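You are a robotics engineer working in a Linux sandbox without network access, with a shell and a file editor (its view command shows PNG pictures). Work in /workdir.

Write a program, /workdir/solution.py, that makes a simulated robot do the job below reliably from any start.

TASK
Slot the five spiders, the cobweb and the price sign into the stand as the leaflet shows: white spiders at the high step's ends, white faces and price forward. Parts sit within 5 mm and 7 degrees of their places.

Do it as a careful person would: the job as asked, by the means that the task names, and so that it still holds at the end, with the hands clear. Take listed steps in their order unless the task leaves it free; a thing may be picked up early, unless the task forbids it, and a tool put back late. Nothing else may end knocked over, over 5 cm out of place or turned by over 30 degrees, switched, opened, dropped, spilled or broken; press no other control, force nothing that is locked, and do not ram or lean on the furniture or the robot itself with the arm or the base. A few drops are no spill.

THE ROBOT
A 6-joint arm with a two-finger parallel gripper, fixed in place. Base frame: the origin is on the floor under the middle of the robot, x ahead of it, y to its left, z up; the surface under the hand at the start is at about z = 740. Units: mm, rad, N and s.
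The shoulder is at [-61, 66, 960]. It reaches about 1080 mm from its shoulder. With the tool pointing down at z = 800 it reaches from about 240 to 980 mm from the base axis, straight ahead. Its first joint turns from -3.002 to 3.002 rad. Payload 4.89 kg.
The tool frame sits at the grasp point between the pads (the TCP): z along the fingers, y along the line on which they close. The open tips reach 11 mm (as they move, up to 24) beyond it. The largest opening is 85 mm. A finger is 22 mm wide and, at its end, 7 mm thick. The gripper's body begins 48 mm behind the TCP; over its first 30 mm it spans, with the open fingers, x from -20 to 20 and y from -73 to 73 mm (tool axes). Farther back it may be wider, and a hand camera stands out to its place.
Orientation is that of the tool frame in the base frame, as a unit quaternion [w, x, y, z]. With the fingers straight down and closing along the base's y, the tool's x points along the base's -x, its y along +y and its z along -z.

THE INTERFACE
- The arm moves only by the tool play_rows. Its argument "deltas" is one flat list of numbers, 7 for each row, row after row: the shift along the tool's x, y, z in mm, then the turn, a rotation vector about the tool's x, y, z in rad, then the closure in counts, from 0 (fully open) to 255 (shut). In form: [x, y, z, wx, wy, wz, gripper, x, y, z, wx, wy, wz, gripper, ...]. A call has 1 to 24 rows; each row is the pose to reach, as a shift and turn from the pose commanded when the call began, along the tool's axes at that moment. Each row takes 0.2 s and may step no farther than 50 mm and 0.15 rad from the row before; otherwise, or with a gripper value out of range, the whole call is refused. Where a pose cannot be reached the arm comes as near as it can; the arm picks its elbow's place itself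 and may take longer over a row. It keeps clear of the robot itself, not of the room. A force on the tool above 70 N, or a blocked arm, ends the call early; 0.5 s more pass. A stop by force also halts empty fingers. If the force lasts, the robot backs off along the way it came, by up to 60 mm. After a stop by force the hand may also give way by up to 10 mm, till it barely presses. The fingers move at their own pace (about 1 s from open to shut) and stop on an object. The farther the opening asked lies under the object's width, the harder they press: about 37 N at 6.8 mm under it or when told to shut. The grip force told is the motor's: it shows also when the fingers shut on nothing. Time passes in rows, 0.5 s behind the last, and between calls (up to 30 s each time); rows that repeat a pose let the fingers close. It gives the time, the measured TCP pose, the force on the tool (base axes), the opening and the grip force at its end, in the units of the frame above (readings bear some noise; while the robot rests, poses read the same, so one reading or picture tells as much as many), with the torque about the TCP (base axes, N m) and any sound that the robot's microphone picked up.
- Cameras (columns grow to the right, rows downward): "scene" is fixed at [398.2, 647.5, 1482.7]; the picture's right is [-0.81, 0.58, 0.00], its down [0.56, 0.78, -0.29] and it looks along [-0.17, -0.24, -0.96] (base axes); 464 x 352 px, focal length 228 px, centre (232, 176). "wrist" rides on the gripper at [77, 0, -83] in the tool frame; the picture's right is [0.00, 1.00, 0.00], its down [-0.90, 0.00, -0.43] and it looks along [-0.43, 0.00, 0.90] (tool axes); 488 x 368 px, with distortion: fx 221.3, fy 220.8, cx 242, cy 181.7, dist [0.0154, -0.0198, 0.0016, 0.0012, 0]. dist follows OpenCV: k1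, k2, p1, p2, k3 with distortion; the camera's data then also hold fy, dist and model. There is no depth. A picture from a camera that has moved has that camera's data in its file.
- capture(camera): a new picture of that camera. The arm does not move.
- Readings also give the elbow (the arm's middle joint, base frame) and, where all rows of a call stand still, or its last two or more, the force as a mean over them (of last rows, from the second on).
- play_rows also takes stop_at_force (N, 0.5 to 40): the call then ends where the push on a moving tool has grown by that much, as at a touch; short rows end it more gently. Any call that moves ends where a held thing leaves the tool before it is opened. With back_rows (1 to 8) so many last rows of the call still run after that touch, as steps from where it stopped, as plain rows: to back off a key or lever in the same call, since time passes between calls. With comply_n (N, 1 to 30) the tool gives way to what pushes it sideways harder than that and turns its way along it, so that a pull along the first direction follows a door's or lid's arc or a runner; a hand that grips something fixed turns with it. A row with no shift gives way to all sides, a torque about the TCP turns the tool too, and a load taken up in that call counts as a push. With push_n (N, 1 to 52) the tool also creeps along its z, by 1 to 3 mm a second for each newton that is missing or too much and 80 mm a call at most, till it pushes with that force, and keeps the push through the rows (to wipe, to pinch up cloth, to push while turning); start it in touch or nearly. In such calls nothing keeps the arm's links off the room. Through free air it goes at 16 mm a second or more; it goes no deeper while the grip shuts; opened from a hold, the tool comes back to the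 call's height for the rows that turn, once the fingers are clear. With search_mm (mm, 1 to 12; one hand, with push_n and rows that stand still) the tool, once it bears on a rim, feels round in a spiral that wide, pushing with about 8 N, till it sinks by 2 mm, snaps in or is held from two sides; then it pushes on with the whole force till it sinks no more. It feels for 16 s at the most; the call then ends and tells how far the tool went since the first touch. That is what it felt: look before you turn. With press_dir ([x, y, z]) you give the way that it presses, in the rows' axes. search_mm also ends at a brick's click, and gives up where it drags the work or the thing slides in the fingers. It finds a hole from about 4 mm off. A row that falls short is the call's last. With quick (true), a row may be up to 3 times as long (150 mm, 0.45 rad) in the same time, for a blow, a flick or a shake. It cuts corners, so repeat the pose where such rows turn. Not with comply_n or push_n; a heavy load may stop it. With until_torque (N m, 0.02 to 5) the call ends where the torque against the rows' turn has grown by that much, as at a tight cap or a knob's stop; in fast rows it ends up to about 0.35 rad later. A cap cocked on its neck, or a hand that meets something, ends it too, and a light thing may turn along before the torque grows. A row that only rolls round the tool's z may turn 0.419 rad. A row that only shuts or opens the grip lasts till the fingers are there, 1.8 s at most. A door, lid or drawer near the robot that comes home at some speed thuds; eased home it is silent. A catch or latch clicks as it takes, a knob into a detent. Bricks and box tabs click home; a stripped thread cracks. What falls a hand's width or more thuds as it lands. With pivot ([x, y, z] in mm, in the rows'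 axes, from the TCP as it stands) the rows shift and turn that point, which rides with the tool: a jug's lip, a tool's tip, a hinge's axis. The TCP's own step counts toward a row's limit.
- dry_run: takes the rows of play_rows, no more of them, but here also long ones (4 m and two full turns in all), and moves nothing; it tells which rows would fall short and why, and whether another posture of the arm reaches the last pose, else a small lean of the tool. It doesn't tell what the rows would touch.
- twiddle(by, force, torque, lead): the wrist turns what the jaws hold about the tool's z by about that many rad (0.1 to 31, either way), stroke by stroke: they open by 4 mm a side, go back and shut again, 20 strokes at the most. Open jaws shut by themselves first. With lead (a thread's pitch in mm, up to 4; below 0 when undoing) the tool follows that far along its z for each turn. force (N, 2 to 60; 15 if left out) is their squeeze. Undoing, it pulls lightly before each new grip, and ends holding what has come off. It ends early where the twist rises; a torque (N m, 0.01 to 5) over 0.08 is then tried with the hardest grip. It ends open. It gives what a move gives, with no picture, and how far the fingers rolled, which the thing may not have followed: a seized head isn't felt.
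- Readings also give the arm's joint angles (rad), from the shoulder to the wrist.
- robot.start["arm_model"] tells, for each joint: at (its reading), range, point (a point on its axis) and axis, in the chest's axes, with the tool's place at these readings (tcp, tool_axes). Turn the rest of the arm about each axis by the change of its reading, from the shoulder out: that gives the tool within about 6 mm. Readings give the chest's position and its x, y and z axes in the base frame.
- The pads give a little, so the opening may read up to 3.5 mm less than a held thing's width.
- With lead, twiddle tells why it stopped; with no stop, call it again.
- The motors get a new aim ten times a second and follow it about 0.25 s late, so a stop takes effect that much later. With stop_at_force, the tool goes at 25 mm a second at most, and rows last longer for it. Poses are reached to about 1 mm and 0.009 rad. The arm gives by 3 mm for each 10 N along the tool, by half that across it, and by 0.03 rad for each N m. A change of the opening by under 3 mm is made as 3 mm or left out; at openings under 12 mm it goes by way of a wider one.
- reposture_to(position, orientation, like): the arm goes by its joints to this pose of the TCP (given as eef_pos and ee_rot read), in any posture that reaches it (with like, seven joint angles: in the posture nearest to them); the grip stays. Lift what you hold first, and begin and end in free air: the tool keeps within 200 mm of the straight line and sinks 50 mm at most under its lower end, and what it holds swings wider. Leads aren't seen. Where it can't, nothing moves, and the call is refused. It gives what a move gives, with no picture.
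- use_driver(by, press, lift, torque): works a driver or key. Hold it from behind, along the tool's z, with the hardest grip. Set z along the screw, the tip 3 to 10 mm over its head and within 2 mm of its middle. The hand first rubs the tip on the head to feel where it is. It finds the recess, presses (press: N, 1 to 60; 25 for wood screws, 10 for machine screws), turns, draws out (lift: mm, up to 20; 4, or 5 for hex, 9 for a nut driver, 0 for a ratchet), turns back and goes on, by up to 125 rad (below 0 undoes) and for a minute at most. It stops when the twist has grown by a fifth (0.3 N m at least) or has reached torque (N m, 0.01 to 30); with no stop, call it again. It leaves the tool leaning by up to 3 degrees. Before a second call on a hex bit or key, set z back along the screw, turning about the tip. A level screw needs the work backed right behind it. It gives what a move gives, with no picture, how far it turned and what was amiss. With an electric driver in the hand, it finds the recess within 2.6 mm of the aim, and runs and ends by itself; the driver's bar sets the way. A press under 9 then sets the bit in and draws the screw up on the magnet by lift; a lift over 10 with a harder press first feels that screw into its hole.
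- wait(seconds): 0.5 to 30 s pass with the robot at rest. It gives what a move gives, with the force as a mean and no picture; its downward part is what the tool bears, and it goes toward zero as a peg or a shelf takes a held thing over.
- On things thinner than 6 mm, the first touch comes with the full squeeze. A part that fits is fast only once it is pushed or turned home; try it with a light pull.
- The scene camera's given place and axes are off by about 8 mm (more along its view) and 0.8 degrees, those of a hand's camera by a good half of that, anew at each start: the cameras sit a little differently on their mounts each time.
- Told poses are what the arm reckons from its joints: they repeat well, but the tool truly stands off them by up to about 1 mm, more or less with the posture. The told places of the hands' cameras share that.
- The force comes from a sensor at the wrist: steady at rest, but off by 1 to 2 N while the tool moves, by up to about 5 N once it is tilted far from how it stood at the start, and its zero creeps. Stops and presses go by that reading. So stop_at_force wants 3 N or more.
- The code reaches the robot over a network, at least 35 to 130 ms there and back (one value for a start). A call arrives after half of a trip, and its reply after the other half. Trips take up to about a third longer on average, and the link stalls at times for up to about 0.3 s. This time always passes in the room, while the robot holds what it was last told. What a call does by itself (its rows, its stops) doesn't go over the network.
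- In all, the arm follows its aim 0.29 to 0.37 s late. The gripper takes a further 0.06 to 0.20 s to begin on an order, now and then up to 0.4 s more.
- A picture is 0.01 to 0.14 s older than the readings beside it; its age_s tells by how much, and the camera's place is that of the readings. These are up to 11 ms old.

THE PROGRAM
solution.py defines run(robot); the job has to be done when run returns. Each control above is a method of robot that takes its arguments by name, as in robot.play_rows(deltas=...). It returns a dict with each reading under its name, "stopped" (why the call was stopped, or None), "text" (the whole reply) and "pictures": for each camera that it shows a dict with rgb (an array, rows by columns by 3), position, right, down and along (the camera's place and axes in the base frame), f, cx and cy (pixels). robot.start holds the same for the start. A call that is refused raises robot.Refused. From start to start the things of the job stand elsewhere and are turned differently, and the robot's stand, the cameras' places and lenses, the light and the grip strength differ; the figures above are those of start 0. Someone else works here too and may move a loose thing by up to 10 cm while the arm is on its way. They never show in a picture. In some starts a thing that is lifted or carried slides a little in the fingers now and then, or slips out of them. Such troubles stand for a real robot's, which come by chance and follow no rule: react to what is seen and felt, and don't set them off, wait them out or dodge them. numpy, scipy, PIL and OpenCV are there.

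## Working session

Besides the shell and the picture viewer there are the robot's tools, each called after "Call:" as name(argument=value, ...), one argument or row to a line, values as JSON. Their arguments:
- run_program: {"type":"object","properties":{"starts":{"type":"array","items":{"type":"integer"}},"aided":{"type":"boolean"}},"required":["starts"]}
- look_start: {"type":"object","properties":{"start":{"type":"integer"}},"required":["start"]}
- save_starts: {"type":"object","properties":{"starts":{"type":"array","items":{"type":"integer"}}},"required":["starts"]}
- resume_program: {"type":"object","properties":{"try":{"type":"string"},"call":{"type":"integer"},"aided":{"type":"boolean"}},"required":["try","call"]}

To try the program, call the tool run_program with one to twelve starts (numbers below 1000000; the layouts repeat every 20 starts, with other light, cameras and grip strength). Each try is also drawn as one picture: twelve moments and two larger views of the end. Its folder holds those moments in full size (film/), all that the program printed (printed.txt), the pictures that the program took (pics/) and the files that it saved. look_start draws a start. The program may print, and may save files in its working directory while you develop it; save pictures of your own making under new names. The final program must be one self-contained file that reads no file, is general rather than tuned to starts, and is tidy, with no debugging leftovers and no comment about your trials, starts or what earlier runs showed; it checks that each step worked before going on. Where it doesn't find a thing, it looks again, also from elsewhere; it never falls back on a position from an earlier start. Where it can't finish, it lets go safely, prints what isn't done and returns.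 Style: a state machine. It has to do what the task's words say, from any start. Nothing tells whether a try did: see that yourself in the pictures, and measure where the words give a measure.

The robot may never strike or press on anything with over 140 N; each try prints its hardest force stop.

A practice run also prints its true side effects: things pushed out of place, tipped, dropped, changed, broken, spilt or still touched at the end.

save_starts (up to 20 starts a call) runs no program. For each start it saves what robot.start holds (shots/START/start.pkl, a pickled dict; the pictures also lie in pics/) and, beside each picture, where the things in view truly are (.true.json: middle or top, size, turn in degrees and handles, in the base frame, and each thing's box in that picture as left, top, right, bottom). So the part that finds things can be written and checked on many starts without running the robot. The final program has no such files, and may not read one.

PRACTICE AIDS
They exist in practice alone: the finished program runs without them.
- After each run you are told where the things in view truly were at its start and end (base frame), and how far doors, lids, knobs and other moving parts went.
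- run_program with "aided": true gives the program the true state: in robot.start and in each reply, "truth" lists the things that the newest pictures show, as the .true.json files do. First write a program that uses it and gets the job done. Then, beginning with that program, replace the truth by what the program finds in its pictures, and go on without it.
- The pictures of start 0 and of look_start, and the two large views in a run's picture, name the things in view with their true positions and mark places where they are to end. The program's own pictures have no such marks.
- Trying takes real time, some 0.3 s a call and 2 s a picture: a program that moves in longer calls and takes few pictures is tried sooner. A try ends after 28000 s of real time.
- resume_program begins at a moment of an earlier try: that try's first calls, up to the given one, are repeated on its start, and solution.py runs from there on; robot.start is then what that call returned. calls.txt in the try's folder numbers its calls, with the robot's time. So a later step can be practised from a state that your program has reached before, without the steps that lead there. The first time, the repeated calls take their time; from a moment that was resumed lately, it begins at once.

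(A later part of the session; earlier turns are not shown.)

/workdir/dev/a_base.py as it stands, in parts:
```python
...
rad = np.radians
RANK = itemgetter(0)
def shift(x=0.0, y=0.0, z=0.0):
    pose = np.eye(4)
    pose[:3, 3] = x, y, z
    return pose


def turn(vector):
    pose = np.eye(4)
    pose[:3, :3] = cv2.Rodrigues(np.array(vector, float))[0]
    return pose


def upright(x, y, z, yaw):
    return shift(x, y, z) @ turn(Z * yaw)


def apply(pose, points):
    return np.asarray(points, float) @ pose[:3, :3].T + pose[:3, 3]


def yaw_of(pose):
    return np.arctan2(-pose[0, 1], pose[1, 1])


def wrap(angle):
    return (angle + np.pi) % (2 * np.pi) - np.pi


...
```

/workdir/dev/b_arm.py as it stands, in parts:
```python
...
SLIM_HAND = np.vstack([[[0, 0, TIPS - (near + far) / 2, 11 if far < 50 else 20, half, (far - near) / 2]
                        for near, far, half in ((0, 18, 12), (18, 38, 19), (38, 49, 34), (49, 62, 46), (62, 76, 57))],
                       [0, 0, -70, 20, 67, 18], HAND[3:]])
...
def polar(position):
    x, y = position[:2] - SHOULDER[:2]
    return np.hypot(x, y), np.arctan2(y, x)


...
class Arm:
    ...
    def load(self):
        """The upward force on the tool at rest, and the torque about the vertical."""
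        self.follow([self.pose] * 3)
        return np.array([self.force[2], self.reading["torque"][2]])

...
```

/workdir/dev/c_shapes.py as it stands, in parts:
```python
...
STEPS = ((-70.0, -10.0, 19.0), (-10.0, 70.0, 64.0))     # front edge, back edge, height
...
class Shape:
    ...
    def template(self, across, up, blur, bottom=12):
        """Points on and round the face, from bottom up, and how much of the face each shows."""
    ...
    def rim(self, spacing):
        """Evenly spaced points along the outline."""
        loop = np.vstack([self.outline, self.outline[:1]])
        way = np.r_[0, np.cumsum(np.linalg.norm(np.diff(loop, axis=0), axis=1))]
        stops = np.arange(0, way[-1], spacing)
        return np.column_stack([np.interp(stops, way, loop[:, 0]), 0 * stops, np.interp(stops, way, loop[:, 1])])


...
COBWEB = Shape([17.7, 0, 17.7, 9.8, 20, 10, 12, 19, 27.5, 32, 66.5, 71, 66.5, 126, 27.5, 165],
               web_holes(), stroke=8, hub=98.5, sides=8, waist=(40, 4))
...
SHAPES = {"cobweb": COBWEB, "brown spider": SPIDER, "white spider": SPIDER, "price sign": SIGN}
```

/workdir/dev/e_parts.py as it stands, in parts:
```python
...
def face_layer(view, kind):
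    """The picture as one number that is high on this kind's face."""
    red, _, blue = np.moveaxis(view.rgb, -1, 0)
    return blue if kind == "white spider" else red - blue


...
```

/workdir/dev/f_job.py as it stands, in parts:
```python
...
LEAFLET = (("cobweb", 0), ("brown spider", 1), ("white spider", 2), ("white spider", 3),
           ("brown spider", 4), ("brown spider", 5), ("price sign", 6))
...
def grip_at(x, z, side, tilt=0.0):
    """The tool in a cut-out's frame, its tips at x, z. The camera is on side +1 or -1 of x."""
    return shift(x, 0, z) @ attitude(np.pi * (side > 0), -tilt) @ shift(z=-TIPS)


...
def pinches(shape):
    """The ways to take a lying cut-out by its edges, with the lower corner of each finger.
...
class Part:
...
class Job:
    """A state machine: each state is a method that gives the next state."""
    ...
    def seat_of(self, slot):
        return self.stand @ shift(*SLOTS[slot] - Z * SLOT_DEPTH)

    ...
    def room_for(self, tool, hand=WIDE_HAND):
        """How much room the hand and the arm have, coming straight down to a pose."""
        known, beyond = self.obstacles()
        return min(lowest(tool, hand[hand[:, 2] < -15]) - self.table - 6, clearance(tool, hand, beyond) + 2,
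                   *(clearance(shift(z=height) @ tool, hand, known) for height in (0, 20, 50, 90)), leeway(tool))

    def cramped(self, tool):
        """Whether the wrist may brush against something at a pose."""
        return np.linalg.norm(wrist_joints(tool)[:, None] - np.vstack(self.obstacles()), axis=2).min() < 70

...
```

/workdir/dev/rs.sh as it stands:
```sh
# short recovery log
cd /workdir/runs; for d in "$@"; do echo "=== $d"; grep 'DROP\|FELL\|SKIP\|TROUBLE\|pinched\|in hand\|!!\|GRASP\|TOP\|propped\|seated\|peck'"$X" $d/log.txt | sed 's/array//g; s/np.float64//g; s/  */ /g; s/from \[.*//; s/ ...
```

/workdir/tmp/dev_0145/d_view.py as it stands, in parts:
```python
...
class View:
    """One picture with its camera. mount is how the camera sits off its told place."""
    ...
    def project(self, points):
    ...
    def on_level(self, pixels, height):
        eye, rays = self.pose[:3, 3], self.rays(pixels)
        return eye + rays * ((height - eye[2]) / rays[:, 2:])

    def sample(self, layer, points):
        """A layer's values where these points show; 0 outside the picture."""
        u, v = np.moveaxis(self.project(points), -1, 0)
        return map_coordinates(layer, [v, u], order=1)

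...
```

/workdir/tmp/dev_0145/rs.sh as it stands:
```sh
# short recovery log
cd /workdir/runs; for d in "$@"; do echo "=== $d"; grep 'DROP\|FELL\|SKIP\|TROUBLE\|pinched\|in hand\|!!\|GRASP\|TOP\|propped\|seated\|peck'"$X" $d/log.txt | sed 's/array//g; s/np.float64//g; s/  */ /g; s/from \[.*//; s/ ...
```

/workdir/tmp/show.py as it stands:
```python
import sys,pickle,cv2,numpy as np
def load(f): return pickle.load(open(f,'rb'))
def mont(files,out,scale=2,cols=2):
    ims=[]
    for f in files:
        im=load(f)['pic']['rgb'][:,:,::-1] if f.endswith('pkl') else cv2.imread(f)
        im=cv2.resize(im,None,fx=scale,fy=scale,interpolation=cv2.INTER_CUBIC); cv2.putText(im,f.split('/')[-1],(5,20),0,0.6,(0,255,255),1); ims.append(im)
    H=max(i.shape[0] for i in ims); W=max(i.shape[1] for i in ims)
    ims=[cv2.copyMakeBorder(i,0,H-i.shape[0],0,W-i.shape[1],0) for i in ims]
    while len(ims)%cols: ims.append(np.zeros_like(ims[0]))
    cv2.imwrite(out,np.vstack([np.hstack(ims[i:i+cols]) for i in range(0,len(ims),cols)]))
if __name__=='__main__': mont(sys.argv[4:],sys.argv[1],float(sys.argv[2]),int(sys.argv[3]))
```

View /workdir/tmp/a.png

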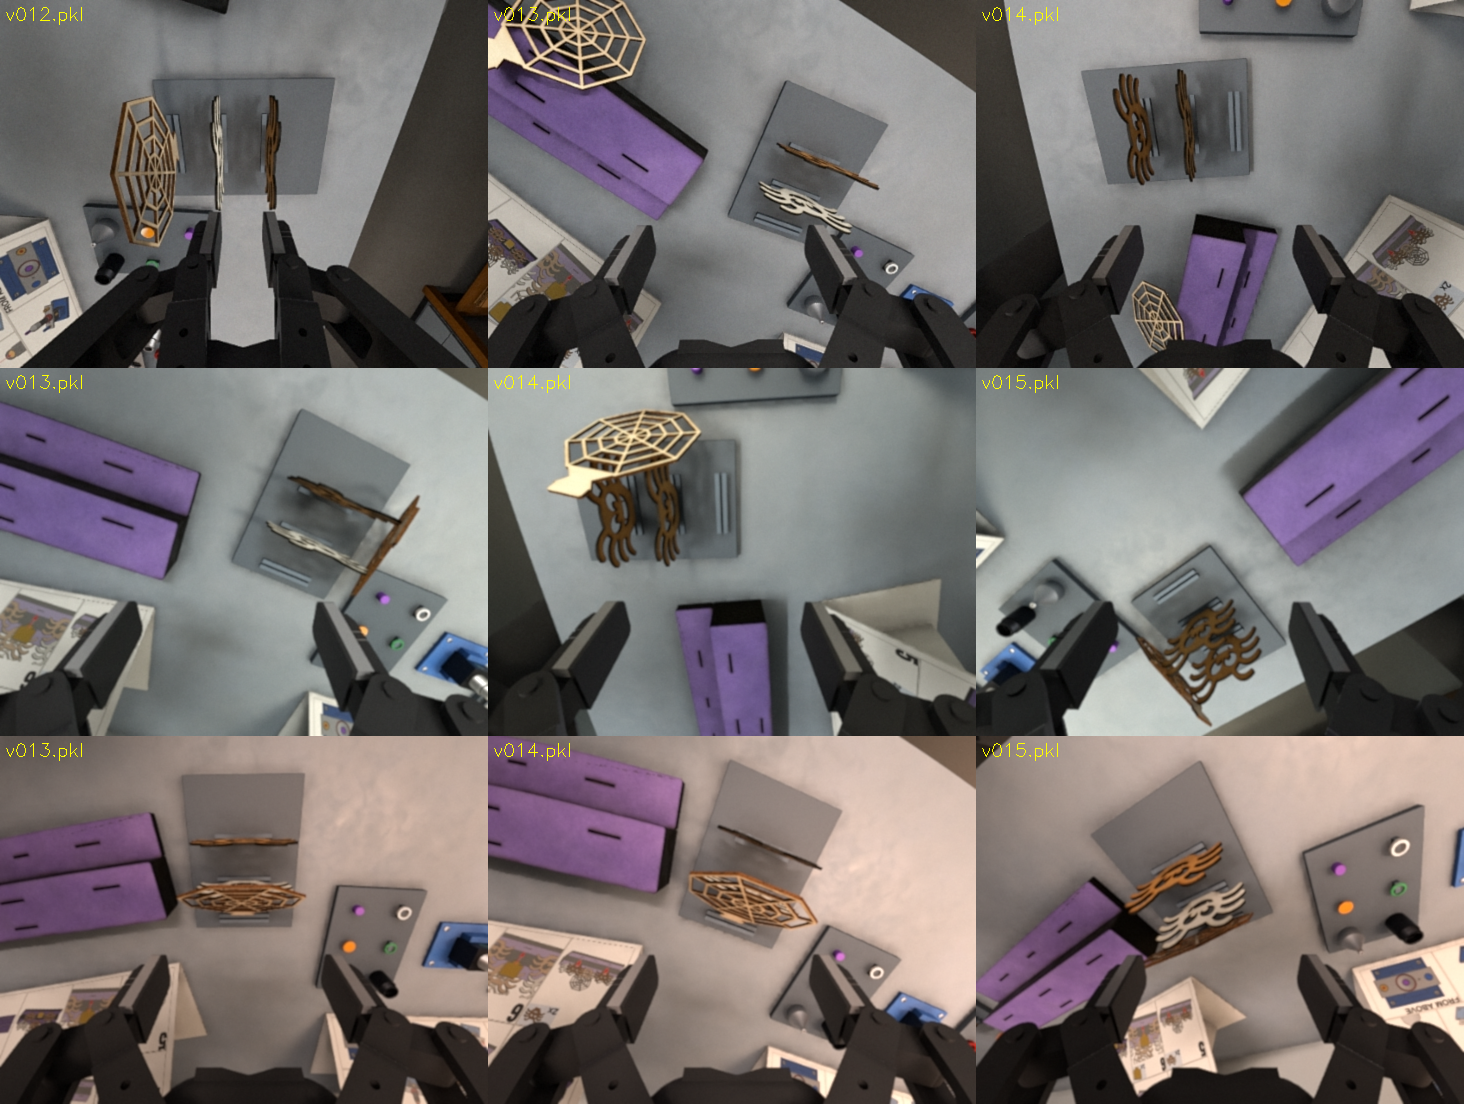

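```bash
cd /workdir; for s in 101 106; do grep -B22 "cannot get at the fallen cobweb" runs/040_start$s/log.txt | grep -v "cand" | cut -c1-200 | tail -16; done; grep -A1 "TROUBLE\|FELL" runs/040_start102/log.txt | head -3 | cut -c1-200
```

```text
  holders []
  holders []
  holders []
  holders []
  holders []
  lays []
  lays []
  lays []
  lays []
  lays []
  lays []
  lays []
  lays []
  lays []
  lays []
TROUBLE pinch the hand cannot get at the fallen cobweb
  rooms [-16. -16.   2.  30.   2.   2.   0.   2.   0.   2.   2.]
  holders []
  holders []
  holders []
  holders []
  lays []
  lays []
  lays []
  lays []
  holders []
  holders []
  holders []
  lays []
  lays []
  lays []
TROUBLE pinch the hand cannot get at the fallen cobweb
  FELL 0.36 (array([195.55, 870.13, 833.52]), array([80.42,  9.6 ])) [([165.0, 837.0, 832.0], -42.0, 120)] from [193.84 872.61 839.06]
  [v015]
--
```

```bash
cd /workdir/dev; cat > t_lay2.py <<'E'
exec(open('load.py').read())
def job_at(run, state, nth=0):
    ls=[l.split() for l in open('../runs/%s/log.txt'%run) if l.startswith('> '+state+' ')]
    d,name,jaws=pickle.load(open('../runs/%s/s%03d.pkl'%(run,int(ls[nth][-1])),'rb'))
    class R: start={}
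    j=Job(R)
    def live(v):
        if isinstance(v,tuple) and len(v)==3 and isinstance(v[0],str) and v[0]=='PART':
            p=Part(v[2]['kind'],v[2]['pose']); return p
        if isinstance(v,list): return [live(x) for x in v]
        return v
    j.__dict__.update({k:live(v) for k,v in d.items()}); j.route=lambda p: True
    return j
if __name__=='__main__':
  for run in ('040_start101','040_start106'):
    j=job_at(run,'pinch'); print(run,j.stand[:3,3],np.degrees(yaw_of(j.stand)),'fallen',j.fallen[:3,3],j.fallen[:3,2])
    G=pinches(COBWEB); print([round(j.room_for(j.fallen@g)) for g in G])
    (front, back, height) = STEPS[1]; shape=COBWEB
    leant = turn(X * rad(-54)) @ shift(0, -1.5, -height / np.cos(rad(54)))
    places = [upright(0, edge, height, yaw) @ leant for edge, yaw in ((front, 0), (back, np.pi))]
    rails = np.array(j.rails + [part.pose for part in j.loose])[:, :3, 3]
    for x, place in product((0, -100, 100), places):
        pose = j.stand @ shift(x) @ place
        aside = np.linalg.norm(rails[:, None] - apply(pose, shape.rim(15)), axis=2).min() - 70
        print(x,[round(j.room_for(pose@g)) for g in G],round(aside),round(polar(apply(pose, Z * shape.hub))[0] - 300),[round(j.room_for(pose@grip_at(0,150,s)@shift(z=-30),SLIM_HAND)) for s in (1,-1)])
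E
python t_lay2.py
```

```text
040_start101 [389.02 324.67 741.18] 128.18490344262318 fallen [-135.26  652.21  744.8 ] [0.73 0.67 0.13]
[20, 20, 23, 23, 23, 23, 20, 20, 0, 13, 5]
0 [-3, 24, -5, 2, -8, 2, -27, 2, -59, 9, -21] 206 181 [-68, -68]
0 [-24, -24, -88, -88, -117, -117, -40, -40, -59, 9, -21] 193 84 [2, 2]
-100 [2, 5, 2, 2, 2, 2, -27, 2, -59, 2, -21] 114 181 [-89, -89]
-100 [-25, -25, -91, -91, -146, -146, -76, -76, -101, -101, -95] 105 83 [2, 2]
100 [-14, 2, -15, 2, -15, 2, -27, 2, -59, 2, -21] 110 202 [-10, -10]
100 [14, -11, -36, -36, -58, -58, -30, -30, -59, -8, -21] 94 109 [2, 2]
040_start106 [508.04 456.63 740.06] -48.26442090513734 fallen [387.95 759.71 740.6 ] [-0.27  0.96  0.  ]
[-16, -16, 2, 30, 2, 2, 0, 2, 0, 2, 2]
0 [27, 1, 27, 2, 6, 2, -27, 0, -59, -4, -21] 190 320 [-28, -28]
0 [-6, 2, -7, 2, -39, -39, -108, -108, -169, -169, -219] 221 419 [34, 34]
-100 [27, -15, 27, -15, 6, -15, -27, -16, -59, -16, -21] 94 335 [-39, -39]
-100 [-16, 2, -16, 2, -49, -49, -118, -118, -178, -178, -227] 128 432 [34, 34]
100 [27, 21, 27, 24, 6, 23, -27, 19, -59, 9, -21] 117 322 [-28, -28]
100 [2, 2, 2, 2, -40, -40, -109, -109, -169, -169, -219] 126 420 [34, 34]
```

```bash
cd /workdir/runs; python - <<'E'
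import glob,re,collections
T=collections.defaultdict(list); n=collections.Counter()
for d in sorted(glob.glob('03[2458]_*')+glob.glob('03[79]_*')+glob.glob('040_*')):
    kind='';L=open(d+'/log.txt').read().split('\n'); fresh=False
    P=open(d+'/printed.txt').read()
    for i,l in enumerate(L):
        if l.startswith('  chose'): kind=l.split()[1][:3]
        if l.startswith('> draw_out'): fresh=True
        if l.startswith('  feel early') and fresh:
            e=float(l.split()[2]); fresh=False; n[kind]+=1
            if e>3: T[kind].append(round(e))
    k=len(re.findall('^carry: it slipped',P,re.M))
    if k: print(d,k,end='; ')
print()
for k in T: print(k,n[k],sorted(T[k]))
E
```

```text
032_start24 1; 034_start38 2; 035_start28 1; 035_start34 1; 035_start38 1; 038_start60 1; 038_start67 1; 038_start76 2; 038_start77 1; 039_start80 1; 039_start82 1; 040_start106 3; 
whi 83 [7, 7, 9, 12, 12, 12, 13]
bro 118 [3, 4, 5, 6, 7, 7, 7, 10, 11, 14, 16, 20, 30, 46, 73]
pri 38 [4, 4, 5, 13]
cob 48 [4, 4, 5]
```

```bash
cd /workdir/runs; grep -n "in hand\|touched\|peck\|holders\|push" 040_start101/log.txt | sed -n '/0.81 \[/,$p' | head -26 | cut -c1-190; grep "!!" 040_start101/log.txt | sed -n 2,3p | cut -c1-900
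```

```text
237:  in hand False 0.81 [ 0.83 -0.    0.39 -0.   -1.31  0.  ] T [-0.5  2.1 -1.2] yaw 179.5 tilt 92 h 101.0 66.7
238:  touched 0.024729652041884265
239:  peck [0. 0.] [-0.58 -0.2  -0.17] [0.29 0.42 0.7 ]
240:  peck [0.2 1.6] [ 0.63  1.99 -0.1 ] [0.22 0.35 1.  ]
241:  peck [ 0.2 -1.8] [ 0.69 -1.57 -0.13] [ 0.35 -0.08  1.5 ]
242:  peck [0.8 0.4] [ 1.02  0.5  -0.13] [ 0.21 -0.5   0.4 ]
243:  peck [-0.8  1.6] [-0.61  1.82 -0.41] [-0.64 -0.2   1.4 ]
244:  peck [-0.8 -1.8] [-0.77 -2.31 -0.03] [0.07 0.21 1.8 ]
245:  peck [0.  3.6] [ 0.18  4.   -0.24] [-0.63  0.36  0.3 ]
246:  peck [ 0.6 -3.2] [ 0.31 -3.07 -0.16] [-0.43 -0.14  1.  ]
248:  holders [(-19, False), (-19, False)]
250:  in hand False 0.81 [-0.15  0.    0.01 -0.    0.1  -0.  ] T [-0.5  1.6 -0.7] yaw 179.4 tilt 93 h 100.0 66.7
251:  touched -0.15295405215616142
252:  peck [0. 0.] [ 0.25 -0.02 -0.08] [-0.13  0.57  1.2 ]
253:  peck [0.  1.8] [-0.53  2.26  0.03] [-0.21  0.07  0.9 ]
254:  peck [ 0.  -1.6] [ 0.03 -0.98 -0.13] [0.64 0.49 0.7 ]
255:  peck [-0.  -2.6] [ 0.46 -2.37 -0.15] [-0.42  0.29  0.8 ]
256:  peck [0.6 1.6] [ 0.36  1.76 -0.2 ] [ 0.42 -0.15  1.5 ]
257:  peck [-1.2  0.4] [-1.41  0.3  -0.04] [-0.5  -0.49  0.7 ]
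258:  peck [-1.  -1.6] [-1.51 -1.21  0.12] [-0.49  0.64  0.7 ]
259:  peck [-0.6 -3. ] [-0.38 -3.4  -0.04] [-0.56  0.29  1.2 ]
261:  holders [(-19, False), (-19, False)]
263:  in hand False 0.81 [ 0.32  0.   -0.11 -0.   -0.12 -0.  ] T [-0.4  1.8 -0.6] yaw 178.9 tilt 93 h 99.0 66.7
264:  touched -0.10318768205802797
265:  peck [0. 0.] [-0.52 -0.36  0.05] [-0.35  0.5   0.9 ]
266:  peck [0.2 1.4] [-0.26  1.15 -0.37] [0.21 0.21 0.1 ]
  !! clock: 4026.3 | eef_pos: [251.6, 301.8, 979.2] | ee_rot: [0.004, 0.993, -0.107, 0.053] | wrist_force: [-1.1, 1.2, -0.9] | torque: [-0.14, -0.17, -0.02] | finger_gap: 85.1 | gripper_force: 0.0 | joint angles: [0.679, -0.337, 0.0, 2.295, 2.028, 1.653, -2.25] | elbow: [-54.0, -83.0, 1360.8] | out of reach, approached as far as the arm can: row 18 (row 18: the arm would meet the robot's body; short by 2.0 mm and 0.105 rad) | joints allow a turn about the tool's z of: [5.236, -0.698] | chest position: [-0.1, -0.0, 960.0] | chest axes: [[1.0, 0.0, 0.0], [0.0, 1.0, 0.0], [0.0, 0.0, 1.0]] | stops so far: 1, the hardest at 70 N
  !! clock: 4027.2 | eef_pos: [251.5, 301.8, 979.1] | ee_rot: [0.005, 0.993, -0.108, 0.053] | wrist_force: [-0.8, 1.3, -0.8] | torque: [-0.14, -0.12, -0.02] | finger_gap: 85.1 | gripper_force: 0.0 | joint angles: [0.681, -0.337, 0.0, 2.295, 2.026, 1.653, -2.248] | elbow: [-54.0, -83.0, 1360.8] | out of reach, approached as far as the arm can: row 1 (row 1: the arm would meet the robot's body; short by 20.0 mm and 0.0 rad) | joints allow a turn about the tool's z of: [5.236, -0.698] | chest position: [-0.1, -0.0, 960.0] | chest axes: [[1.0, 0.0, 0.0], [0.0, 1.0, 0.0], [0.0, 0.0, 1.0]] | stops so far: 1, the hardest at 70 N
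```

```bash
cd /workdir; W=130 sh dev/rs.sh 040_start106 | cut -c1-1100; tail -n 400 runs/040_start106/log.txt | grep -m1 -n "chose price"; grep -n "chose price" runs/040_start106/log.txt
```

```text
=== 040_start106

DROP cobweb carry 142.8 ; FELL 0.31 [([367.0, 839.0, 741.0], 16.0, 0)] ; FELL 0.35 [([367.0, 839.0, 741.0], 16.0, 0)] ; FELL 0.32 [([367.0, 839.0, 741.0], 16.0, 0)] ; FELL 0.39 [([367.0, 839.0, 741.0], 16.0, 0)] ; FELL 0.33 [([367.0, 839.0, 741.0], 16.0, 0)] ; FELL 0.91 [([367.0, 839.0, 741.0], 16.0, 0)] ;TROUBLE pinch the hand cannot get at the fallen cobweb;SKIP;
DROP brown spider carry 512.5 ;
DROP brown spider carry 548.5 ;p seated 1 0.87;
DROP white spider carry 661.9 ; FELL 0.93 [([242.0, 654.0, 798.0], -32.0, 130)] ; pinched 67.2;
DROP white spider pinch 758.7 ; FELL 0.94 [([256.0, 671.0, 763.0], -33.0, 180)] ; pinched 0.0; FELL 0.93 [([256.0, 676.0, 763.0], -43.0, 180)] ; pinched 66.8;
DROP white spider lay_down 956.8 ; FELL 0.97 [([231.0, 540.0, 755.0], 12.0, 180)] ; pinched 66.8; hand False 0.66 [-1.2 0. -0.5] yaw 179.0 tilt 90;pppppppp hand False 0.66 [-1.7 0.5 -0.7] yaw 179.2 tilt 90;pppppppp hand False 0.66 [-1.2 1.1 0. ] yaw 179.3 tilt 89;pppppppp hand False 0.66 [-1.3 -0.1 -0.3] yaw 178.3 tilt 89;pppppppp hand False 0.66 [-1.4 0.3 0.1] yaw 179.2 tilt 90;pppppppp
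DROP white spider stand_up 1329.1 ; FELL 0.86 [([746.0, 141.0, 813.0], 47.0, 111)] ; pinched 66.8;
DROP white spider lay_down 1460.9 ; FELL 0.97 [([524.0, 275.0, 754.0], 54.0, 170)] ; pinched 67.2;
DROP white spider lay_down 1573.2 ; FELL 0.86 [([297.0, 281.0, 741.0], 104.0, 0)] ; pinched 66.8;TROUBLE stand_up too many tries to stand the cut-out up propped [ 0.43 -0.18 -0.01 -0.05 -0.08 -0.12] [2.1 1.1 1.5] T [ 0. 0.6 -1.4] yaw 0.3 tilt 1 h 5.0; FELL 0.98 [([391.0, 352.0, 741.0], -48.0, 0)] ;
DROP white spider pinch 1762.8 ; FELL 0.98 [([304.0, 338.0, 741.0], -51.0, 0)] ; pinched 66.8; hand True 0.7 [ 1.8 1.2 -0.3] yaw -0.7 tilt 91;p seated 2 0.93;
DROP white spider carry 1903.5 ; FELL 0.95 [([627.0, 209.0, 779.0], -51.0, 146)] ;p seated 3 0.86;
DROP brown spider carry 2050.9 ; FELL 0.97 [([281.0, 663.0, 763.0], -59.0, 0)] ;
DROP brown spider pinch 2143.4 ; FELL 0.97 [([290.0, 650.0, 763.0], -60.0, 11)] ; pinched 0.0; FELL 0.98 [([273.0, 679.0, 763.0], -66.0, 0)] ; pinched 0.0; FELL 0.98 [([274.0, 678.0, 763.0], -66.0, 0)] ; pinched 0.0; FELL 0.98 [([274.0, 679.0, 763.0], -66.0, 0)] ; pinched 66.4;
DROP brown spider lay_down 2510.9 ; FELL 0.98 [([278.0, 671.0, 763.0], -66.0, 0)] ; pinched 21.1;
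DROP brown spider pinch 2595.2 ; FELL 0.97 [([280.0, 659.0, 763.0], -75.0, 0)] ; pinched 0.0; FELL 0.98 [([280.0, 648.0, 763.0], -83.0, 0)] ; pinched 0.0;TROUBLE search too many tries to find what was dropped;SKIP;
DROP brown spider carry 2805.7 ;p seated 5 0.81;
DROP price sign carry 2903.8 ;ppppppppppppppppppppppppppppppppTROUBLE return_to_rest too many tries to slot the cut-out in;ppppppppppppppppppppppppppppppppTROUBLE return_to_rest too many tries to slot the cut-out in;ppppppppppppppppppppppppppppppppTROUBLE return_to_rest too many tries to slot the cut-out in;ppppppppppppppppppppppppppppppppTROUBLE return_to_rest too many tries to slot the cut-out in;
57:  chose price sign [620.35  76.2 ] [  0. -59.  19.] [ 0.  0. 47.] [180.  -0.   0.] roll [-2.48 -1.72 -1.72]
1191:  chose price sign [620.35  76.2 ] [  0. -59.  19.] [ 0.  0. 47.] [180.  -0.   0.] roll [-2.48 -1.72 -1.72]
1205:  chose price sign [451.22 252.62] [  0. -59.  19.] [ 0.  0. 47.] [180.  -0.   0.] roll [-1.99 -1.72 -1.72]
```

```bash
cd /workdir; sed -n 1191,1232p runs/040_start106/log.txt | cut -c1-210; grep -B1 "in hand False" runs/040_start101/log.txt runs/040_start106/log.txt runs/040_start103/log.txt | grep -o "start10[0-9]/log.txt-  \[v[0-9]*" | tr '\n' ' '
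```

```text
  chose price sign [620.35  76.2 ] [  0. -59.  19.] [ 0.  0. 47.] [180.  -0.   0.] roll [-2.48 -1.72 -1.72]
> sight 6 t 2877.8 call 1669
  [v192]
  sight 0.94 [-0.68  0.42 -0.01 -0.86 -0.    0.22] T [ 2.  -1.3 -0.1] yaw -1.2 tilt 90 h 57.0
> grasp 6 t 2883.7 call 1673
  hold 2.8 22.9 [ 0.    0.23  0.   -0.17 -0.    0.08] [ 0.28 -0.71  1.4 ]
> draw_out 6 t 2894.7 call 1678
  pull -0.5 -0.02
> carry 6 t 2897.4 call 1680
DROP price sign carry 2903.8 moved [ -3.09   1.23 144.32]
> note_drop 6 t 2903.8 call 1685
  [v193]
  parts [('pri', array([451., 253.]), -50, 0.84)]
> choose 6 t 2910.4 call 1689
  chose price sign [451.22 252.62] [  0. -59.  19.] [ 0.  0. 47.] [180.  -0.   0.] roll [-1.99 -1.72 -1.72]
> sight 6 t 2910.4 call 1692
  [v194]
  sight 0.91 [-5.25  2.21  0.    1.13 -0.01 -0.31] T [ -2.7   3.2 -13.1] yaw -83.6 tilt 90 h 58.0
> grasp 6 t 2918.8 call 1696
  hold 3.2 23.1 [ 0.    0.01  0.   -0.2  -0.    0.41] [-0.07  0.07  1.  ]
> draw_out 6 t 2929.9 call 1701
  pull -0.6 0.0
> carry 6 t 2932.6 call 1703
  [v195]
  stand [ 0.36 -0.08  0.    0.    0.    0.16] [6, 4]
> feel 6 t 2941.6 call 1708
  [v196]
  feel early 13.3 band -6.39 tips [-0.12  0.   28.15] T [-2.1  0.7  1. ] yaw 160.6 tilt 90 h 59.0
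> regrip 6 t 2948.3 call 1712
  hold 2.8 23.0 [ 0.    0.05  0.    0.16 -0.   -0.14] [0.18 0.51 1.  ]
> feel_again 6 t 2953.6 call 1716
  [v197]
  feel early 0.0 band 0.45 tips [ 0.01  0.   29.35] T [4.6 0.2 1. ] yaw 28.0 tilt 90 h 59.0
> regrip 6 t 2956.6 call 1719
  hold 2.8 23.2 [ 0.   -0.43  0.   -0.16 -0.    0.33] [-0.02  0.42  0.3 ]
> feel_again 6 t 2961.7 call 1723
  [v198]
  feel early -0.3 band -0.61 tips [ 0.1   0.   46.54] T [ 2.9 -0.3  0.9] yaw 62.0 tilt 90 h 59.0
> insert 6 t 2964.5 call 1726
  peck [0. 0.] [ 0.38  0.2  -0.2 ] [0.41 0.31 0.2 ]
  peck [-0.8  0. ] [-1.04  0.03  0.1 ] [-0.51  0.33  0.1 ]
  peck [ 1.  -0.4] [ 0.98 -0.7   0.2 ] [-0.04 -0.64 -0.1 ]
start101/log.txt-  [v038 start101/log.txt-  [v054 start101/log.txt-  [v055 start101/log.txt-  [v056 start101/log.txt-  [v057 start101/log.txt-  [v058 start101/log.txt-  [v059 start101/log.txt-  [v089 start101/log.txt-  [v102 start101/log.txt-  [v201 start101/log.txt-  [v215 start106/log.txt-  [v075 start106/log.txt-  [v076 start106/log.txt-  [v077 start106/log.txt-  [v078 start106/log.txt-  [v079 start103/log.txt-  [v143 
```

```bash
cd /workdir; python tmp/show.py tmp/a.png 1 3 runs/040_start106/v19[346].pkl runs/040_start101/v054.pkl runs/040_start106/v075.pkl runs/040_start101/v089.pkl
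```

```text
(no output)
```

View /workdir/tmp/a.png

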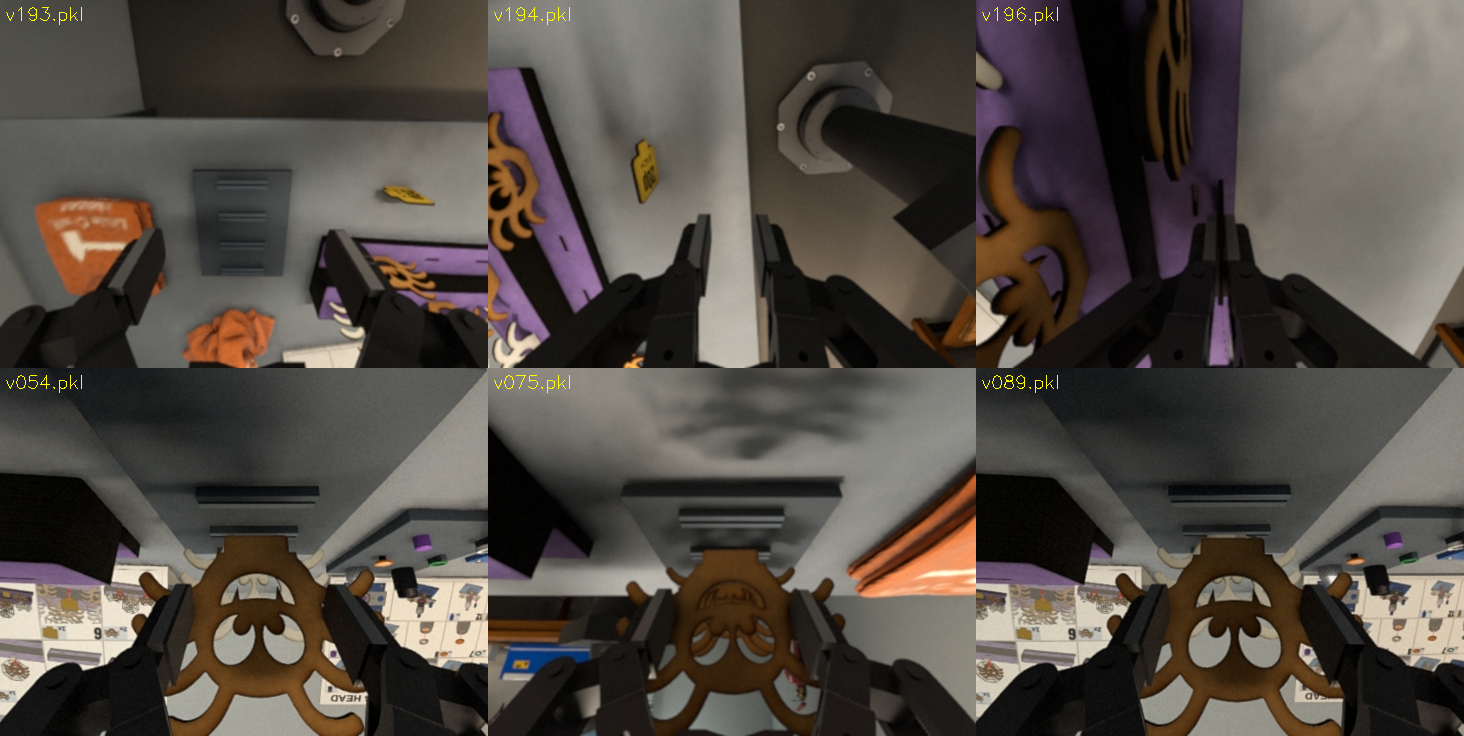

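```bash
cd /workdir/dev; cat > t_hold.py <<'E'
exec(open('t_lay2.py').read().split("if __name__")[0])
import os
stands={}
for d in sorted(glob.glob('../runs/03[4-9]_*')+glob.glob('../runs/04*')):
    s=int(d.split('start')[1])%20
    ls=[l.split() for l in open(d+'/log.txt') if l.startswith('> choose ')]
    if ls and s not in stands: stands[s]=d[8:]
print(len(stands))
for s in sorted(stands):
    j=job_at(stands[s],'choose'); j.loose=[]; out=[]
    for n,(kind,slot) in enumerate(LEAFLET):
        j.placed={sl:k for k,sl in LEAFLET[:n]}
        if slot==0: continue
        G=pinches(SHAPES[kind])[:4]; res=''
        def best(sl,t):
            r=[(j.room_for(j.seat_of(sl)@turn(Z*np.pi*t)@g),j.cramped(j.seat_of(sl)@turn(Z*np.pi*t)@g)) for g in G]
            return 'O' if r[0][0]>4 and not r[0][1] else 'o' if any(a>4 and not c for a,c in r) else 'c' if any(a>4 for a,c in r) else '-'
        res=best(slot,0)+best(slot,1)
        oth=[best(sl,t) for sl in range(2,6) if sl>slot for t in (0,1)]
        res+='/'+next((c for c in 'Ooc' if c in oth),'-')
        out.append(res)
    print(s,j.stand[:2,3].round(),round(np.degrees(wrap(yaw_of(j.stand)-polar(j.stand[:3,3])[1]))),' '.join(out))
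E
python t_hold.py
```

```text
20
0 [332. 473.] 64 --/o --/o o-/o --/o o-/- --/-
1 [390. 325.] 84 --/o o-/- --/- --/- --/- --/-
2 [395. 618.] -96 O-/O O-/O O-/O O-/O O-/- O-/-
3 [334. 406.] -14 O-/O O-/O O-/O O-/O O-/- O-/-
4 [395. 449.] -96 O-/O O-/O O-/O O-/O O-/- O-/-
5 [331. 402.] 158 O-/O O-/O O-/O O-/O O-/- O-/-
6 [509. 455.] -94 O-/O O-/O O-/O O-/O O-/- O-/-
7 [412. 505.] 47 O-/O o-/O O-/o o-/o o-/- O-/-
8 [406. 556.] 20 O-/O O-/O O-/O O-/O O-/- O-/-
9 [289. 419.] -68 O-/O o-/O O-/O --/O O-/- o-/-
10 [476. 167.] -169 O-/O O-/O O-/O O-/O O-/- O-/-
11 [560. 499.] -84 O-/O O-/O O-/O O-/O O-/- O-/-
12 [387. 425.] 136 O-/O O-/O O-/O o-/O O-/- O-/-
13 [324. 505.] -103 O-/O O-/O O-/O O-/O O-/- O-/-
14 [379. 347.] 6 O-/O O-/O O-/O O-/O O-/- O-/-
15 [386. 471.] -44 O-/O O-/O O-/O O-/O O-/- O-/-
16 [313. 384.] -93 O-/O O-/O O-/o o-/- --/- --/-
17 [358. 520.] -108 O-/O O-/O O-/O O-/O O-/- O-/-
18 [379. 492.] 11 O-/O O-/O O-/O O-/O O-/- O-/-
19 [350. 427.] -63 O-/O O-/O O-/O o-/O O-/- O-/-
```

```bash
cd /workdir/dev; cat > t_web.py <<'E'
import os; os.environ['OMP_NUM_THREADS']=os.environ['OPENBLAS_NUM_THREADS']='1'
exec(open('load.py').read())
import re,multiprocessing as mp
cv2.setNumThreads(1); trace=lambda *a:None
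def cases():
    out=[];seen=set()
    for d in sorted(glob.glob('../runs/02[5-9]_*')+glob.glob('../runs/0[34]*')):
        if not os.path.exists(d+'/log.txt'): continue
        vs=[]; on=False
        for l in open(d+'/log.txt'):
            if l.startswith('>'): vs=[]; on=l.startswith('> search 0')
            if l.startswith('  [v'): vs.append(d+'/'+l.strip()[1:-1]+'.pkl')
            if l.startswith('  home'): vs=[]
            if l.startswith('  FELL') and on:
                on=False
                m=re.findall(r'\(\[([-\d.]+), ([-\d.]+), ([-\d.]+)\], [-\d.]+, (\d+)\)',l)
                if len(m)==1 and len(vs)>=2 and m[0] not in seen:
                    seen.add(m[0]); out.append((vs[:3],np.array(m[0][:3],float),int(m[0][3]),float(l.split()[1])))
    return out
if __name__=='__main__':
    C=cases(); print(len(C))
    ims=[]
    for vs,t,tilt,old in C: print(vs[0][8:],t,tilt,old)
E
python t_web.py
```

```text
48
025_start1/v012.pkl [152. 738. 770.] 28 0.75
025_start1/v019.pkl [152. 742. 771.] 28 0.9
025_start1/v026.pkl [154. 747. 771.] 29 0.9
025_start1/v033.pkl [155. 749. 771.] 29 0.91
025_start1/v040.pkl [161. 766. 772.] 30 0.9
028_start1/v010.pkl [270. 683. 749.] 5 0.91
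028_start1/v038.pkl [306. 260. 784.] 32 0.86
028_start1/v050.pkl [306. 259. 784.] 32 0.86
028_start1/v058.pkl [208. 260. 741.] 0 0.91
028_start1/v075.pkl [303. 257. 782.] 30 0.86
028_start4/v010.pkl [233. 718. 750.] 6 0.92
028_start4/v034.pkl [234. 716. 750.] 6 0.93
028_start4/v046.pkl [432. 344. 782.] 30 0.94
028_start5/v010.pkl [ 55. 696. 829.] 124 0.24
028_start7/v010.pkl [294. 866. 749.] 5 0.93
029_start4/v010.pkl [228. 713. 750.] 6 0.93
029_start4/v019.pkl [364. 418. 785.] 32 0.91
029_start5/v010.pkl [184. 429. 755.] 171 0.27
029_start5/v031.pkl [391. 314. 789.] 155 0.91
029_start7/v010.pkl [390. 819. 741.] 0 0.82
029_start7/v019.pkl [308. 481. 784.] 32 0.88
030_start13/v013.pkl [-25. 865. 758.] 15 0.33
030_start5/v013.pkl [161. 799. 741.] 0 0.84
030_start5/v042.pkl [160. 801. 741.] 0 0.86
030_start9/v013.pkl [ 64. 840. 756.] 10 0.83
030_start9/v022.pkl [285. 375. 785.] 33 0.93
037_start40/v014.pkl [149. 825. 749.] 5 0.95
037_start40/v022.pkl [230. 405. 779.] 27 0.94
037_start40/v030.pkl [240. 412. 782.] 30 0.94
037_start41/v013.pkl [298. 563. 758.] 166 0.87
037_start41/v019.pkl [243. 337. 783.] 149 0.9
037_start42/v014.pkl [426. 836. 803.] 49 0.31
037_start43/v011.pkl [153. 775. 749.] 5 0.9
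037_start43/v019.pkl [250. 501. 778.] 27 0.82
037_start43/v027.pkl [375. 361. 779.] 28 0.89
037_start43/v035.pkl [262. 487. 783.] 31 0.87
037_start45/v014.pkl [273. 480. 756.] 10 0.9
037_start45/v022.pkl [304. 441. 784.] 31 0.91
037_start47/v014.pkl [ 69. 807. 756.] 170 0.27
037_start51/v018.pkl [495. 869. 741.] 0 0.26
037_start53/v014.pkl [ 34. 936. 767.] 2 0.7
039_start82/v014.pkl [171. 833. 826.] 119 0.3
040_start100/v013.pkl [259. 425. 793.] 37 0.31
040_start101/v013.pkl [-75. 708. 755.] 167 0.25
040_start103/v010.pkl [263. 845. 741.] 0 0.27
040_start103/v033.pkl [338. 554. 783.] 31 0.93
040_start104/v013.pkl [ 25. 699. 813.] 123 0.3
040_start106/v013.pkl [367. 839. 741.] 0 0.31
```

```bash
cd /workdir/dev; cat > web.py <<'E'
def crossings(layer, count=2):
    """The pixels of a picture where the most bright lines cross."""
    arms = []
    for angle in rad(np.arange(0, 360, 5)):
        brush = np.zeros((41, 41), np.float32)
        u, v = np.int32(np.round(20 + np.outer([np.cos(angle), np.sin(angle)], np.arange(4, 20, 0.5))))
        np.add.at(brush, (v, u), 1 / len(u))
        arms.append(cv2.filter2D(layer, -1, brush))
    lines = np.minimum(arms[:36], arms[36:])
    ridges = lines - (np.roll(lines, 3, 0) + np.roll(lines, -3, 0)) / 2
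    ridges *= lines == maximum_filter1d(lines, 5, axis=0, mode="wrap")
    score = np.sort(ridges, axis=0)[-4:-1].sum(0)
    v, u = np.nonzero(score == cv2.dilate(score, np.ones((25, 25))))
    return np.column_stack([u, v])[np.argsort(-score[v, u])[:count]]


def web_guesses(views, kind, middle, _):
    """Score, sights and pose of each way that the cobweb may lie or lean, wherever its hub shows."""
    points, cover = COBWEB.template(5, 5, 2.5)
    points = points - Z * COBWEB.hub
    inner = np.linalg.norm(points, axis=1) < 56
    points, cover = points[inner], cover[inner] - cover[inner].mean()
    lies = np.array([turn(turn(Z * toward)[:3, 0] * tilt) @ turn(Z * spin) @ turn(X * -np.pi / 2)
                     for tilt in rad(np.arange(0, 91, 10))
                     for toward in np.linspace(0, 2 * np.pi, int(36 * np.sin(tilt)) + 1, endpoint=False)
                     for spin in rad(np.arange(0, 45, 7.5))])
    turned = points @ lies[:, :3, :3].transpose(0, 2, 1)
    for sights in sharpened(views, COBWEB):
        for view, layer in sights:
            for pixel in crossings(layer):
                hubs = np.vstack([view.on_level(pixel, middle[2] + height) for height in range(2, 120, 14)])
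                values = np.array([view.sample(layer, turned + hub) for hub in hubs])
                scores = values @ cover / np.linalg.norm(cover) / np.sqrt(len(cover) * (values.var(-1) + 9))
                for best in np.argsort(-scores, axis=None)[:1]:
                    hub, lie = np.unravel_index(best, scores.shape)
                    yield scores[hub, lie], [(view, layer)], shift(*hubs[hub]) @ lies[lie] @ shift(z=-COBWEB.hub)


def sharpened(views, shape):
    brush = np.ones((shape.stroke + 1,) * 2)
    for face in ("brown spider", "white spider"):       # by its tint, and by its brightness
        layers = [cv2.morphologyEx(face_layer(view, face), cv2.MORPH_TOPHAT, brush) for view in views]
        yield [(view, cv2.GaussianBlur(layer, (0, 0), 1.0)) for view, layer in zip(views, layers)]
E
cat > t_web2.py <<'E'
exec(open('t_web.py').read().split("if __name__")[0])
from scipy.ndimage import maximum_filter1d
exec(open('web.py').read())
def one(c):
    vs,t,tilt,old=c; D=[pickle.load(open(f,'rb')) for f in vs]; V=[View(d['pic'],d['mount']) for d in D]
    t0=time.time(); G=sorted(web_guesses(V,'cobweb',Z*740.5,0),key=RANK,reverse=True)
    f=lambda g:'%.2f/%.0f/%.0f'%(g[0],np.linalg.norm(apply(g[2],Z*98.5)-t),np.degrees(np.arccos(-g[2][2,1])))
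    inview=sum(0<v.project(t)[0]<488 and 0<v.project(t)[1]<300 for v in V)
    return '%s tilt %d old %.2f in %d: %s %.0fs'%(vs[0][8:-4],min(tilt,180-tilt),old,inview,' '.join(map(f,G[:4])),time.time()-t0)
if __name__=='__main__':
    C=[c for i,c in enumerate(cases()) if c[3]<0.8 or i%5==0]
    with mp.Pool(2) as P:
        for r in P.imap(one,C): print(r,flush=True)
E
time timeout 570 python t_web2.py
```

```text
025_start1/v012 tilt 28 old 0.75 in 3: 0.78/16/30 0.69/15/30 0.27/38/70 0.26/55/80 14s
028_start1/v010 tilt 5 old 0.91 in 3: 0.81/18/0 0.73/21/0 0.65/20/0 0.43/12/10 16s
028_start4/v010 tilt 6 old 0.92 in 3: 0.85/20/0 0.77/20/0 0.76/20/0 0.54/12/10 15s
028_start5/v010 tilt 56 old 0.24 in 3: 0.57/27/60 0.28/40/80 0.27/39/90 0.25/62/50 16s
029_start4/v010 tilt 6 old 0.93 in 3: 0.78/22/0 0.76/23/0 0.75/20/0 0.41/13/10 15s
029_start5/v010 tilt 9 old 0.27 in 1: 0.80/19/10 0.30/172/90 0.28/313/40 0.27/30/50 15s
029_start7/v019 tilt 32 old 0.88 in 3: 0.81/17/30 0.77/17/30 0.76/17/30 0.56/19/30 16s
030_start13/v013 tilt 15 old 0.33 in 1: 0.77/13/20 0.26/260/30 0.26/64/90 0.26/771/90 15s
030_start9/v022 tilt 33 old 0.93 in 3: 0.78/19/30 0.78/18/20 0.77/13/30 0.73/16/30 16s
037_start41/v019 tilt 31 old 0.90 in 3: 0.74/18/40 0.68/11/30 0.62/10/30 0.34/53/80 16s
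037_start42/v014 tilt 49 old 0.31 in 1: 0.69/20/50 0.35/338/80 0.29/59/80 0.25/308/40 10s
037_start43/v035 tilt 31 old 0.87 in 3: 0.72/13/30 0.65/10/30 0.63/18/30 0.33/56/90 15s
037_start47/v014 tilt 10 old 0.27 in 3: 0.77/22/10 0.73/13/10 0.57/12/10 0.30/195/70 16s
037_start51/v018 tilt 0 old 0.26 in 2: 0.84/17/0 0.76/16/0 0.70/16/0 0.62/15/0 15s
037_start53/v014 tilt 2 old 0.70 in 2: 0.71/17/10 0.29/269/60 0.28/37/80 0.27/70/70 11s
039_start82/v014 tilt 61 old 0.30 in 3: 0.53/30/70 0.38/16/60 0.38/16/60 0.28/48/70 16s
040_start100/v013 tilt 37 old 0.31 in 2: 0.68/16/40 0.62/17/40 0.39/16/40 0.31/16/40 16s
040_start101/v013 tilt 13 old 0.25 in 1: 0.58/14/10 0.46/22/10 0.28/219/30 0.27/242/30 16s
040_start103/v010 tilt 0 old 0.27 in 2: 0.78/16/0 0.75/16/0 0.65/16/0 0.59/18/0 17s
040_start103/v033 tilt 31 old 0.93 in 3: 0.72/18/40 0.71/18/40 0.71/13/30 0.62/12/30 17s
040_start104/v013 tilt 57 old 0.30 in 2: 0.40/12/60 0.28/13/90 0.26/85/50 0.25/76/90 17s
040_start106/v013 tilt 0 old 0.31 in 3: 0.85/17/0 0.70/17/0 0.68/18/0 0.49/17/0 18s
real	2m57.846s
user	5m22.120s
sys	0m13.338s
```

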